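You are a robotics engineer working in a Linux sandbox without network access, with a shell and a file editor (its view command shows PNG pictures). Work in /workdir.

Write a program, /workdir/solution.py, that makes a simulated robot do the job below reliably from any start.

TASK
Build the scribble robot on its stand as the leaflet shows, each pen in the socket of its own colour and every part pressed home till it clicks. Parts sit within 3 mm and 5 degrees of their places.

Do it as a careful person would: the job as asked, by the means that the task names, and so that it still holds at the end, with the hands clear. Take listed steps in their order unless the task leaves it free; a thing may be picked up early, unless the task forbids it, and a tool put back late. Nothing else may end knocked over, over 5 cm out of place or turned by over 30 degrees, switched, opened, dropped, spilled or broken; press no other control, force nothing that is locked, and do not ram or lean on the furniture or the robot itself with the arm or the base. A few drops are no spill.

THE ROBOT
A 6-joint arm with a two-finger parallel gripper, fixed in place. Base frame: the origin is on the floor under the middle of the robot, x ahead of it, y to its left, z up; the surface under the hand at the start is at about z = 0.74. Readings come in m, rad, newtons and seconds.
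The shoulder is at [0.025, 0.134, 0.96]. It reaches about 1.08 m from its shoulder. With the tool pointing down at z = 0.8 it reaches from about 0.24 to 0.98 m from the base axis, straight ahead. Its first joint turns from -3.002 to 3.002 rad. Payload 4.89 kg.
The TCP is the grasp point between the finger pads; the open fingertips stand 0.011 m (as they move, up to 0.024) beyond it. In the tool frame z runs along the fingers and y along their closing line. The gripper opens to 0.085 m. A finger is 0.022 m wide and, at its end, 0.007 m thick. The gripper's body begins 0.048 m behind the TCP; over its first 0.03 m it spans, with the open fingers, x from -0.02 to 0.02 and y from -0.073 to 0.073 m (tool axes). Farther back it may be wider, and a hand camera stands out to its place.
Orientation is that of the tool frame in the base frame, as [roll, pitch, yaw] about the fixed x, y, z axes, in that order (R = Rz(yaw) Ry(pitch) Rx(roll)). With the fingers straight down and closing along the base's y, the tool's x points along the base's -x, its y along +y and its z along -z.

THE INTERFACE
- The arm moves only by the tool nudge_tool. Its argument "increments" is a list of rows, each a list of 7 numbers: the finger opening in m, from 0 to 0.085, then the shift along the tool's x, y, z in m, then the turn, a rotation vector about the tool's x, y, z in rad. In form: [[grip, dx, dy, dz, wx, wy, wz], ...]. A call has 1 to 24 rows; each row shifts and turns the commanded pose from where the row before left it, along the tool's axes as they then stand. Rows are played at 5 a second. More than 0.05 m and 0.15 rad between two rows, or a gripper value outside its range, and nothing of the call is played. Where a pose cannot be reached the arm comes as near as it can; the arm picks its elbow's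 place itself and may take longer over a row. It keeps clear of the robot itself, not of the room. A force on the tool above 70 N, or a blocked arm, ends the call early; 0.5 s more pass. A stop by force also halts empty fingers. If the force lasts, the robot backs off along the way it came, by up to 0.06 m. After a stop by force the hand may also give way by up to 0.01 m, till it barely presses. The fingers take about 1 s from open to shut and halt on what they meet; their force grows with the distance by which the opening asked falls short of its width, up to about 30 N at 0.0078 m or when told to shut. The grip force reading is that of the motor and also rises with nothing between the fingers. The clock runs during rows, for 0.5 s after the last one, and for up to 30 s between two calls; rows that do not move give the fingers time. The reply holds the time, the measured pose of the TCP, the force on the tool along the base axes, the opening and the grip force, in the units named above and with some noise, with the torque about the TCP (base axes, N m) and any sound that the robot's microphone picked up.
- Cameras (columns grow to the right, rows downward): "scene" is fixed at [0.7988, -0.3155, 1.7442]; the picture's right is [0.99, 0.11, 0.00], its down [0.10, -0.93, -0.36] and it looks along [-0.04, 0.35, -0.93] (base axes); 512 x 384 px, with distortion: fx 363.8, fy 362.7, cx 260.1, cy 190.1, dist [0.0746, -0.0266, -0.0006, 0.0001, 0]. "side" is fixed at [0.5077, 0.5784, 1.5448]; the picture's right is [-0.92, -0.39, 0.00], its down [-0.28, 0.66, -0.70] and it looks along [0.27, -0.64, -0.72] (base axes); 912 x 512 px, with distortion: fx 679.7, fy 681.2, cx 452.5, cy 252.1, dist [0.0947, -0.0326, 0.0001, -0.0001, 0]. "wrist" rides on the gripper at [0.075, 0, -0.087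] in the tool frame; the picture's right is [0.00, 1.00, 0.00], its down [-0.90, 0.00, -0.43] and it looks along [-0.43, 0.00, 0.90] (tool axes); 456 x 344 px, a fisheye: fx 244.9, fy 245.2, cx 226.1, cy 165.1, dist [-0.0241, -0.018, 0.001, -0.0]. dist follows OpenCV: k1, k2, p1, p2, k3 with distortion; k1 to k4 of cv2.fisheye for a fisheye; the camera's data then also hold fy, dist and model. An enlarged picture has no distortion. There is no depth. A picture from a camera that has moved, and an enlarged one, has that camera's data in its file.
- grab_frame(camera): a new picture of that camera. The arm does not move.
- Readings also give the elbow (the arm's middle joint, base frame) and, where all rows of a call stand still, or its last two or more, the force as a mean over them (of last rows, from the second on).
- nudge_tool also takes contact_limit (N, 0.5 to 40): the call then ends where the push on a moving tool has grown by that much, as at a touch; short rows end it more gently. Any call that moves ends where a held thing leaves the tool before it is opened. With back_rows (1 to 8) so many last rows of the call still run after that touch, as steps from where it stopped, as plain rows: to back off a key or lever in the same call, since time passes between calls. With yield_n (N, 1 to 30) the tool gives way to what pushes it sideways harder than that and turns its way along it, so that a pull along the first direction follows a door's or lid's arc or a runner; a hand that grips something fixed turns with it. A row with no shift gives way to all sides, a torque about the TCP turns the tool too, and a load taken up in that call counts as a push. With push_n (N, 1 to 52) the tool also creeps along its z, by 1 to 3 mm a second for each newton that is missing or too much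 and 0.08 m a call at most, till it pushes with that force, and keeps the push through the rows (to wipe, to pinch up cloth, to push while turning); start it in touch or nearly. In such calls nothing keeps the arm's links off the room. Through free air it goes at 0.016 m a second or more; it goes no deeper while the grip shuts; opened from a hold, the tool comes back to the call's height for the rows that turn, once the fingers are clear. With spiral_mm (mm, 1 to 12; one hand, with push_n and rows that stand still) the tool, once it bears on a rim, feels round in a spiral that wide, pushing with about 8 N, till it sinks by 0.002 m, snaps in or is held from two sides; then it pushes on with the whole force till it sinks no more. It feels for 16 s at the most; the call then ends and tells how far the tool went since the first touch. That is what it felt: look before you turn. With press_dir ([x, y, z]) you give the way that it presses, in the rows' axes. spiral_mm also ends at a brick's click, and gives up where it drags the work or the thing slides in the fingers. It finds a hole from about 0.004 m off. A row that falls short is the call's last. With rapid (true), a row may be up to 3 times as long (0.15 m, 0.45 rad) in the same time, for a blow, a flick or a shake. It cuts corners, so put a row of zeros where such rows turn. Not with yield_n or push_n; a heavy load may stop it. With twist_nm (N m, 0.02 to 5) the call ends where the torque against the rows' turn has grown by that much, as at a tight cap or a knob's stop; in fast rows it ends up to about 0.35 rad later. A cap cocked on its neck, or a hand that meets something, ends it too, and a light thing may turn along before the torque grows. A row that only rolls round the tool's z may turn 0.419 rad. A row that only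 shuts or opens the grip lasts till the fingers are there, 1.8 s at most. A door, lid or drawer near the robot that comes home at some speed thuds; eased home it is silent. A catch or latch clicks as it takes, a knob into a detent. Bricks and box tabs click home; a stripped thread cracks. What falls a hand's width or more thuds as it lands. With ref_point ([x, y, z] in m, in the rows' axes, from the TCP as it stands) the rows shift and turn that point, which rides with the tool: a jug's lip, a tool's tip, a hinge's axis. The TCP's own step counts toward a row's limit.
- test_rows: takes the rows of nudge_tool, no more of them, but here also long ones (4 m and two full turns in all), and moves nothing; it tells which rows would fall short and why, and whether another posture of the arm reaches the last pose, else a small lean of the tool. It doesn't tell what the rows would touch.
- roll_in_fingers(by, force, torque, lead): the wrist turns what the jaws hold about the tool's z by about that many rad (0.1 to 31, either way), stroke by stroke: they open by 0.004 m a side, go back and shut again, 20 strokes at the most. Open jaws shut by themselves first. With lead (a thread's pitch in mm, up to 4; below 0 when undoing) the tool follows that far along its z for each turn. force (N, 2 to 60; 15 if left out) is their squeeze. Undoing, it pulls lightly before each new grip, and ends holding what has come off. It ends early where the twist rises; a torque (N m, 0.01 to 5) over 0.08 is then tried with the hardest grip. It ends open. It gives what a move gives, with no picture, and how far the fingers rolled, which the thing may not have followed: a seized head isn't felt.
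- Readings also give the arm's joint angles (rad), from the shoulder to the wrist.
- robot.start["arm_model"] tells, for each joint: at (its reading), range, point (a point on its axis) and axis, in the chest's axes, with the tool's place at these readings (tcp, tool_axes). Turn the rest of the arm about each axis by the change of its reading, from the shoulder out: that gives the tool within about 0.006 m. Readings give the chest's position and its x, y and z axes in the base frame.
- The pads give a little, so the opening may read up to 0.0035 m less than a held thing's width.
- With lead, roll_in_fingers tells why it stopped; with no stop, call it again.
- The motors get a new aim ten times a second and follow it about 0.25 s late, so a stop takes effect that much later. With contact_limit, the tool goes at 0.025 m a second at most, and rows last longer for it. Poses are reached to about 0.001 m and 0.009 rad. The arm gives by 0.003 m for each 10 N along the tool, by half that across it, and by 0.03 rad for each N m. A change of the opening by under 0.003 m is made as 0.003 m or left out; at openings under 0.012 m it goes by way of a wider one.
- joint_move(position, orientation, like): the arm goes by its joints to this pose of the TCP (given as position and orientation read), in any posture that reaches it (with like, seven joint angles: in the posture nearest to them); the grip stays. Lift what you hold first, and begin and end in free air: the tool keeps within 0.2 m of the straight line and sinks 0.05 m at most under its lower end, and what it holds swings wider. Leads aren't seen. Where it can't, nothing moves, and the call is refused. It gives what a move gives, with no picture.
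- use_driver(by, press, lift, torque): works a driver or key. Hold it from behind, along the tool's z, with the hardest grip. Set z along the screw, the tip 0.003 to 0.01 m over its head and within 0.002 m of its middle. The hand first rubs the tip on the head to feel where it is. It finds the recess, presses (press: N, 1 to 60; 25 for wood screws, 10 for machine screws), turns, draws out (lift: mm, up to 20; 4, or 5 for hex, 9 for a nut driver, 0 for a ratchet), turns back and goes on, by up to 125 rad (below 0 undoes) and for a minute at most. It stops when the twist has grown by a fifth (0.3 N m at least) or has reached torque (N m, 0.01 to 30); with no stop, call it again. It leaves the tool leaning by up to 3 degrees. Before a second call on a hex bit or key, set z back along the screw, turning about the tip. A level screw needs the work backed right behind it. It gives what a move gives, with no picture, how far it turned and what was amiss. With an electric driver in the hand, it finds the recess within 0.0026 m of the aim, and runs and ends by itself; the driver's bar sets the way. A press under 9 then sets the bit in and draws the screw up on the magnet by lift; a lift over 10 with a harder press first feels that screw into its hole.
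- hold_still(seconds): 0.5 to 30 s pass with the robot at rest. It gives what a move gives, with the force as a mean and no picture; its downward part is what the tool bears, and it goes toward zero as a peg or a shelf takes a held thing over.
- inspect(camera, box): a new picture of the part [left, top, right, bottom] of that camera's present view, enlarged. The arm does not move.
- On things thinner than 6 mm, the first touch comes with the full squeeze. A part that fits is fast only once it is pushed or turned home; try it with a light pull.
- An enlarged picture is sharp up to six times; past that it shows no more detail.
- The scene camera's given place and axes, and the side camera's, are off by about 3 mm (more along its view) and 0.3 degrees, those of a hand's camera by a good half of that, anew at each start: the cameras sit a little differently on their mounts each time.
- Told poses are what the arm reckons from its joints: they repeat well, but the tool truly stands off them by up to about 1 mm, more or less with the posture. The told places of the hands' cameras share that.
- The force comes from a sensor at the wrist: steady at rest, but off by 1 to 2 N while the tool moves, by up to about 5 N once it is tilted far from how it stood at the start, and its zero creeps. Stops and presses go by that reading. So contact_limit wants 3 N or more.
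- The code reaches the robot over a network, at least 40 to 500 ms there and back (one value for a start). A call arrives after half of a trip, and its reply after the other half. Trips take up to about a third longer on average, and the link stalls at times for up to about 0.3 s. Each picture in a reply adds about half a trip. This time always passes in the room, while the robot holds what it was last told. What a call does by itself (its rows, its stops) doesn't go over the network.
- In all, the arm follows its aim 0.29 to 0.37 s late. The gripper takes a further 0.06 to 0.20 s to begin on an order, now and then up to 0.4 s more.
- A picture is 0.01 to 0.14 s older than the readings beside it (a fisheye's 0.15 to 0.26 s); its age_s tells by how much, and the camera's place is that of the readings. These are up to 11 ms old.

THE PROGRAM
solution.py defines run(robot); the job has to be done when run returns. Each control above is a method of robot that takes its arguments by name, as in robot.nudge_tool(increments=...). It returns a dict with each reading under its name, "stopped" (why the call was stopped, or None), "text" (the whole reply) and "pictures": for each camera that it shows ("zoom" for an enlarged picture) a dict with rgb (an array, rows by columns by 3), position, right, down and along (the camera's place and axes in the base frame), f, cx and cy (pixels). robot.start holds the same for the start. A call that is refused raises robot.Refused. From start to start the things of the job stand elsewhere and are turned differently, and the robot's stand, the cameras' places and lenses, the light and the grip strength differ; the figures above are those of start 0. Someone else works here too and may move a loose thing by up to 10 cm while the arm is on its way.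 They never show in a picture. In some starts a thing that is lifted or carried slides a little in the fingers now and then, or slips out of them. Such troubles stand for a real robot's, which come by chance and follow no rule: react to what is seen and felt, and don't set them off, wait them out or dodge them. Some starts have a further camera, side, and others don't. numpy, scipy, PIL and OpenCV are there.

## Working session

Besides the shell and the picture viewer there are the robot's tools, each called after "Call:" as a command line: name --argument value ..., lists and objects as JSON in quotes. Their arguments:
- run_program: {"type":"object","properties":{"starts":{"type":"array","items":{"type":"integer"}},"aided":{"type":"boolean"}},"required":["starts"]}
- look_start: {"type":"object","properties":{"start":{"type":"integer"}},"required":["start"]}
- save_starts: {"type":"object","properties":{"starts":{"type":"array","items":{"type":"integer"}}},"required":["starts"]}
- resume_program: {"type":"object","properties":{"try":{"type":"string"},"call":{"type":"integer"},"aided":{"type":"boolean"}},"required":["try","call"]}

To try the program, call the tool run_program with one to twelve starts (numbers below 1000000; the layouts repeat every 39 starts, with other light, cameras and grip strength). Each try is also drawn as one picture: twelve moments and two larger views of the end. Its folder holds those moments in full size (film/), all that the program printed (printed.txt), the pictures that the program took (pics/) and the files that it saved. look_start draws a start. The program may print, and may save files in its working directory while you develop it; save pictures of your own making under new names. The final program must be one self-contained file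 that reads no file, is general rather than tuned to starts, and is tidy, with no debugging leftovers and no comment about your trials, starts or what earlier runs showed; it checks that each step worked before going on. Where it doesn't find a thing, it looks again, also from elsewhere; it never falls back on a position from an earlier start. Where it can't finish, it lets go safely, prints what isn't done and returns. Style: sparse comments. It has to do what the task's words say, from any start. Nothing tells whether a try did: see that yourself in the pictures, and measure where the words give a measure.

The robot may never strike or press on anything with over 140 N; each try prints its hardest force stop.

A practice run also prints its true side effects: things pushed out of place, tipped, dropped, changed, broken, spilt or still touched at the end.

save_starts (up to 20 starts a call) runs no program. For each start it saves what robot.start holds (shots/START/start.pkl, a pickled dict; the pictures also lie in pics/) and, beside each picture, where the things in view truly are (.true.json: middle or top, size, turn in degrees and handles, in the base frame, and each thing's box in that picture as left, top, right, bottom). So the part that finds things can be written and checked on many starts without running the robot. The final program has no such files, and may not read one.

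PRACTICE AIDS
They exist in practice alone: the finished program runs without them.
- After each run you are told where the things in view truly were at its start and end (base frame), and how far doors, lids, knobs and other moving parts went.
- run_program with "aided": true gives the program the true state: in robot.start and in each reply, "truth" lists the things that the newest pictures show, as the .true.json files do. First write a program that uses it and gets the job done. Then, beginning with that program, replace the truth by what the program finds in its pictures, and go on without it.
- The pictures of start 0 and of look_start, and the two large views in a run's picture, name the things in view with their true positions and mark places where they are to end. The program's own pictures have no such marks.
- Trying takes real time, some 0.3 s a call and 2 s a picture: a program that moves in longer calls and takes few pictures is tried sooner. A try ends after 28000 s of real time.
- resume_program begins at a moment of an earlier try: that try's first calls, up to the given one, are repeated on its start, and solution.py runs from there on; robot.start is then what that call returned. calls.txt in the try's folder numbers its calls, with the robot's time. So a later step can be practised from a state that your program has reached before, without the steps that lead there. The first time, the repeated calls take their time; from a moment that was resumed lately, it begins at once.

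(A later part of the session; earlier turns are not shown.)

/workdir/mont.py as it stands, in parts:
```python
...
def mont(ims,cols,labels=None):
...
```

```bash
cd /workdir && cat m/z_dev.py m/y_drop.py m/x_drops.py; cat t_lib.py ov.py
```

```text
# ===== development only =====
import pickle, time, traceback
np.set_printoptions(precision=2, suppress=True, linewidth=220)
LOG, OUT, CTX = [], [], {}
def say(*a):
    OUT.append(' '.join(map(str, a)))
def rel(T):
    return '%s %s' % (np.round(T[:3, 3], 2), np.round(np.degrees(rotvec(T)), 1))
_take, _look, _fit, _match, _nudge, _run = Arm.take, Arm.look, fit, match, Arm.nudge, run
def take(self, r):
    CTX['r'] = r
    return _take(self, r)
def look(self, around=None, radius=0.0):
    v = _look(self, around, radius)
    import sys
    b = CTX.get('b')
    LOG.append(dict(tag=sys._getframe(1).f_code.co_name, pic=v.picture, T=v.T, tool=self.T, gap=self.gap, balance=self.balance, deck=b and b.deck,
                    held=b and b.held and b.held.name, grip=b and b.grip, fits=[], truth=CTX['r'].get('truth'), t=CTX['r']['time_s']))
    return v
def fit(view, solids, T, *a, **k):
    B, share = _fit(view, solids, T, *a, **k)
    b = CTX['b'];name = 'deck' if solids is DECK else next(p.name for p in b.parts if p.kind.solids is solids)
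    LOG[-1]['fits'].append((name, T, B, share))
    tag = LOG[-1]['tag']
    if tag == 'measure_grip':
        G = inv(b.arm.T) @ B
        CTX.setdefault('sh', []).append('%.2f/%.2f' % (CTX['score'], share))
    elif name == 'deck':
        say('  #%d deck  sc %.2f sh %.2f  d %s' % (len(LOG) - 1, CTX['score'], share, rel(inv(b.deck) @ B)))
    else:
        say('  #%d %s sc %.2f sh %.2f  d %s  on board %s' % (len(LOG) - 1, name, CTX['score'], share, rel(inv(T) @ B), rel(inv(b.board) @ B)))
    return B, share
def match(*a, **k):
    T, s = _match(*a, **k);CTX['score'] = s
    return T, s
def nudge(self, steps, **o):
    ok = _nudge(self, steps, **o);r = CTX['r'];b = CTX.get('b');CTX['calls'] = CTX.get('calls', 0) + 1
    heard = [l for l in r['text'].splitlines() if 'heard' in l]
    if o or heard or not ok or (b and b.held and abs(b.off_seat()[:2,3]).max()<3):
        where = rel(b.off_seat() @ shift(z=b.held.kind.nose) @ shift(z=0) if 0 else shift(z=-b.held.kind.nose) @ b.off_seat() @ shift(z=b.held.kind.nose)) if b and b.held else ''
        st = r['stopped'] or ''
        say('    t%.0f' % r['time_s'], *o.values(), where, 'F', r['contact_force'], 'gap %.1f' % self.gap, *heard, 'touch' if 'as much as was asked' in st else '!STOP ' + st if st else '')
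    return ok
Arm.take, Arm.look, Arm.nudge = take, look, nudge
def traced(name):
    f = getattr(Builder, name)
    def g(self, *a, **k):
        say('==', name, *[x.name for x in a if isinstance(x, Part)], 't%.0f' % CTX['r']['time_s'])
        try:
            return f(self, *a, **k)
        except Trouble as e:
            say('!! TROUBLE in', name, e);raise
        finally:
            if name == 'survey':
                for p in self.parts:
                    if not p.fitted: say('   ', p.name, None if p.T is None else rel(inv(self.board) @ p.T))
            if name == 'calibrate': say('    mount', rel(inv(self.arm.told_mount) @ self.arm.mount), 'deck', rel(self.deck), self.arm.balance)
    setattr(Builder, name, g)
for _n in ('locate_deck', 'calibrate', 'survey', 'fetch', 'insert'):
    traced(_n)
_mg = Builder.measure_grip
def measure_grip(self, *a, **k):
    G = self.grip;CTX['sh'] = []
    try:
        return _mg(self, *a, **k)
    finally:
        D = inv(G) @ self.grip;big = norm(apply(D, (0, 0, self.held.kind.tips + 6)) - (0, 0, self.held.kind.tips + 6)) > 1.2 or norm(rotvec(D)) > .035
        say('  #%d grip' % (len(LOG) - 1), *CTX['sh'], 'd', rel(shift(z=-self.held.kind.tips - 6) @ D @ shift(z=self.held.kind.tips + 6)), '!SLID ' + self.held.name if big else '')
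Builder.measure_grip = measure_grip
_init = Builder.__init__
def init(self, robot):
    CTX.pop('b', None);_init(self, robot);CTX['b'] = self
Builder.__init__ = init
def run(robot):
    try:
        _run(robot)
    except Exception:
        say(traceback.format_exc());print(traceback.format_exc()[-100:]);robot.grab_frame(camera='scene');robot.grab_frame(camera='wrist')
    finally:
        open('trace.txt', 'w').write('\n'.join(OUT) + '\n')
        pickle.dump(LOG, open('log.pkl', 'wb'))
        print([l[:90] for l in OUT if l.startswith('!!')], 'slid', sum('!SLID' in l for l in OUT), 'snaps', CTX['b'].arm.clicks)
RNG=np.random.default_rng(int(time.time()*1e3)%100000)
_nudge2=Arm.nudge
def nudge2(self,steps,**o):
    if CTX.get('drop') and len(steps)>5 and not o:
        CTX['drop']=False
        k=int(RNG.integers(0,max(1,len(steps)-4)))
        rows=[[(0 if i<k else (self.gap+10)/1000),*(S[:3,3]/1000).tolist(),*rotvec(S).tolist()] for i,S in enumerate(steps)]
        self.take(self.robot.nudge_tool(increments=rows));say('  DROPPED at row',k,'of',len(steps))
        self.take(self.robot.nudge_tool(increments=[[(self.gap+10)/1000]+[0]*6]*2))
        self.aim=self.T
        return False
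    return _nudge2(self,steps,**o)
Arm.nudge=nudge2
def _run(robot):
    global RNG
    RNG=np.random.default_rng(int(np.sum(robot.start['pictures']['scene']['rgb'])))
    b=Builder(robot);arm=b.arm
    b.locate_deck();b.calibrate();b.survey(b.overview())
    b.holders=[apply(inv(b.board)@p.T,surface(p.kind.holder)) for p in b.parts if p.kind.holder and p.T is not None]
    b.parts[0].T=b.board@shift(160,-80,0);b.parts[2].T=b.board@shift(240,15,0)
    def tiles():
        arm.opening=85.
        b.vantage(*b.deck[:2,3],heading(b.board))
        for x in (-240,-80,80,240):
            for y in (-80,80): arm.look(apply(b.board,(x,y,20)),90);LOG[-1]['tag']='tile'
    tiles()
    for p in b.parts:
        try:
            b.fetch(p);CTX['drop']=True;b.travel(b.over_seat(p.kind.depth+20))
        except Trouble: pass
        b.held=None;p.T=None;arm.opening=85.;arm.move(placed(arm.aim,[*arm.aim[:2,3],960]))
    tiles()
    arm.jaws(85);tr=CTX['r']['truth'];say(tr[0])
    for t in tr:
        if 'deck' in t['name'] or 'board' in t['name'] or 'leaf' in t['name']: continue
        c=np.array(t['middle'])*1000;say(t['name'],apply(inv(b.board),c))
        if c[2]<700: continue
        for yaw,tilt in ((heading(b.board)-np.pi/2,.3),(heading(b.board),-.1)):
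            g=pointing_down(c,yaw,tilt)@shift(5,0,-135)
            if arm.kinematics.solve(g) is None: continue
            arm.move(placed(arm.aim,[*arm.aim[:2,3],930]),placed(g,[*g[:2,3],930]),g,rest=2)
            arm.look(c,70 if 'pen' in t['name'] else 40);LOG[-1].update(tag='close',name=t['name'],c=c)
import pickle,sys,glob,time
for f in ('a_geom','b_fit'): exec(open(f'm/{f}.py').read())
from mont import mont
np.set_printoptions(precision=2,suppress=True,linewidth=200)
def overlay(view,bodies,k=2,blockers=()):
    im=cv2.resize(view.picture['rgb'][...,::-1],None,fx=k,fy=k,interpolation=cv2.INTER_CUBIC)
    for i,(solids,T) in enumerate(bodies):
        P,D=visible_edges(solids,T,view.eye,6/k/view.pixels_per_mm(T[:3,3]),list(blockers)+[b for j,b in enumerate(bodies) if j!=i])
        for q in (view.project(apply(T,P))+.5)*k-.5:
            if np.abs(q).max()<5000: cv2.circle(im,tuple(np.round(q*16).astype(int).tolist()),10,[(255,0,255),(255,255,0),(0,255,255)][i%3],-1,cv2.LINE_AA,4)
    return im
M0=None
def wview(l,mount):
    A=camera_pose(l['pic']);A[:3,3]=l['p']*1000
    return View(l['pic'],A@mount)
CAM=pose(w=(0,0,0));CAM[:3,:3]=np.array([[0,1,0],[-.9026,0,-.4305],[-.4305,0,.9026]]).T
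NOM=shift(*(CAM[:3,:3].T@[75,0,-87]))
exec(open('t_lib.py').read());exec(open('m/c_kit.py').read())
KINDS={'deck':DECK,'motor':MOTOR.solids,'weight':WEIGHT.solids,'switch':SWITCH.solids,'first lamp':LAMP.solids,'second lamp':LAMP.solids,'battery':BATTERY.solids,**{c+' pen':pen(c).solids for c in PEN_SOCKETS}}
if __name__=='__main__':
    L=pickle.load(open(f'runs/{sys.argv[1]}/log.pkl','rb'));cols=int(sys.argv[2]);k=float(sys.argv[3]);idx=list(map(int,sys.argv[4:]))
    ims=[]
    for i in idx:
        l=L[i];v=View(l['pic'],l['T'])
        b=[(KINDS[n],B) for n,T,B,s in l['fits'][-1:]]
        ims.append(overlay(v,b+[(fingers(l['gap']),l['tool'])],k))
    cv2.imwrite('v/a.png',mont(ims,cols,idx))
```

```bash
cd /workdir && cat mont.py && python3 - <<'E'
exec(open('ov.py').read().split("if __name__")[0])
L=pickle.load(open('runs/019_start9/log.pkl','rb'))
print([(i,l['tag']) for i,l in enumerate(L) if l['tag'] in('tile','vantage')])
idx=[i for i,l in enumerate(L) if l['tag']=='tile'][8:]
print(L[idx[0]]['pic']['rgb'].shape, L[idx[0]]['pic']['f'])
for t in L[-1]['truth']: print(t['name'],t['centre'],t.get('tilt'),t['size'])
ims=[L[i]['pic']['rgb'][...,::-1] for i in idx]
cv2.imwrite('v/a.png',mont([cv2.resize(i,(380,380)) for i in ims],4,idx))
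E
```

```text
import sys,cv2,numpy as np
def mont(ims,cols,labels=None):
    h=max(i.shape[0] for i in ims);w=max(i.shape[1] for i in ims)
    rows=(len(ims)+cols-1)//cols
    o=np.zeros((rows*h,cols*w,3),np.uint8)
    for k,i in enumerate(ims):
        y,x=k//cols*h,k%cols*w
        o[y:y+i.shape[0],x:x+i.shape[1]]=i
        if labels: cv2.putText(o,str(labels[k]),(x+4,y+16),0,0.55,(0,0,255),2)
    return o
if __name__=='__main__':
    out,cols,sc=sys.argv[1],int(sys.argv[2]),float(sys.argv[3])
    fs=sys.argv[4:]
    ims=[cv2.resize(cv2.imread(f),None,fx=sc,fy=sc,interpolation=cv2.INTER_AREA if sc<1 else cv2.INTER_CUBIC) for f in fs]
    cv2.imwrite(out,mont(ims,cols,[f.replace('pics/','').replace('shots/','')[-22:-4] for f in fs]))
[(0, 'vantage'), (6, 'vantage'), (10, 'vantage'), (11, 'tile'), (12, 'tile'), (13, 'tile'), (14, 'tile'), (15, 'tile'), (16, 'tile'), (17, 'tile'), (18, 'tile'), (39, 'vantage'), (40, 'tile'), (41, 'tile'), (42, 'tile'), (43, 'tile'), (44, 'tile'), (45, 'tile'), (46, 'tile'), (47, 'tile')]
(456, 456, 3) 221.9
red felt pen [0.597, 0.15, 0.772] 88 [0.016, 0.016, 0.108]
blue felt pen [0.734, 0.03, 0.843] 87 [0.016, 0.016, 0.108]
green felt pen [0.637, 0.311, 0.819] 2 [0.016, 0.016, 0.108]
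purple felt pen [0.552, 0.226, 0.819] 2 [0.016, 0.016, 0.108]
shaker motor [0.8, -0.099, 0.782] 0 [0.02, 0.015, 0.034]
off-centre weight [0.793, -0.016, 0.771] 3 [0.03, 0.013, 0.012]
teal block battery [0.858, 0.036, 0.774] 90 [0.026, 0.017, 0.048]
plug-in switch [0.85, -0.109, 0.773] 90 [0.026, 0.016, 0.027]
plug-in lamp [0.672, 0.171, 0.772] 90 [0.014, 0.014, 0.032]
plug-in lamp [0.595, 0.085, 0.772] 90 [0.014, 0.014, 0.032]
round deck [0.75, 0.078, 0.829] 0 [0.15, 0.15, 0.03]
scribble robot board [0.742, 0.071, 0.782] 0 [0.6, 0.29, 0.084]
scribble robot leaflet [0.958, 0.296, 0.873] 0 [0.42, 0.193, 0.265]
```

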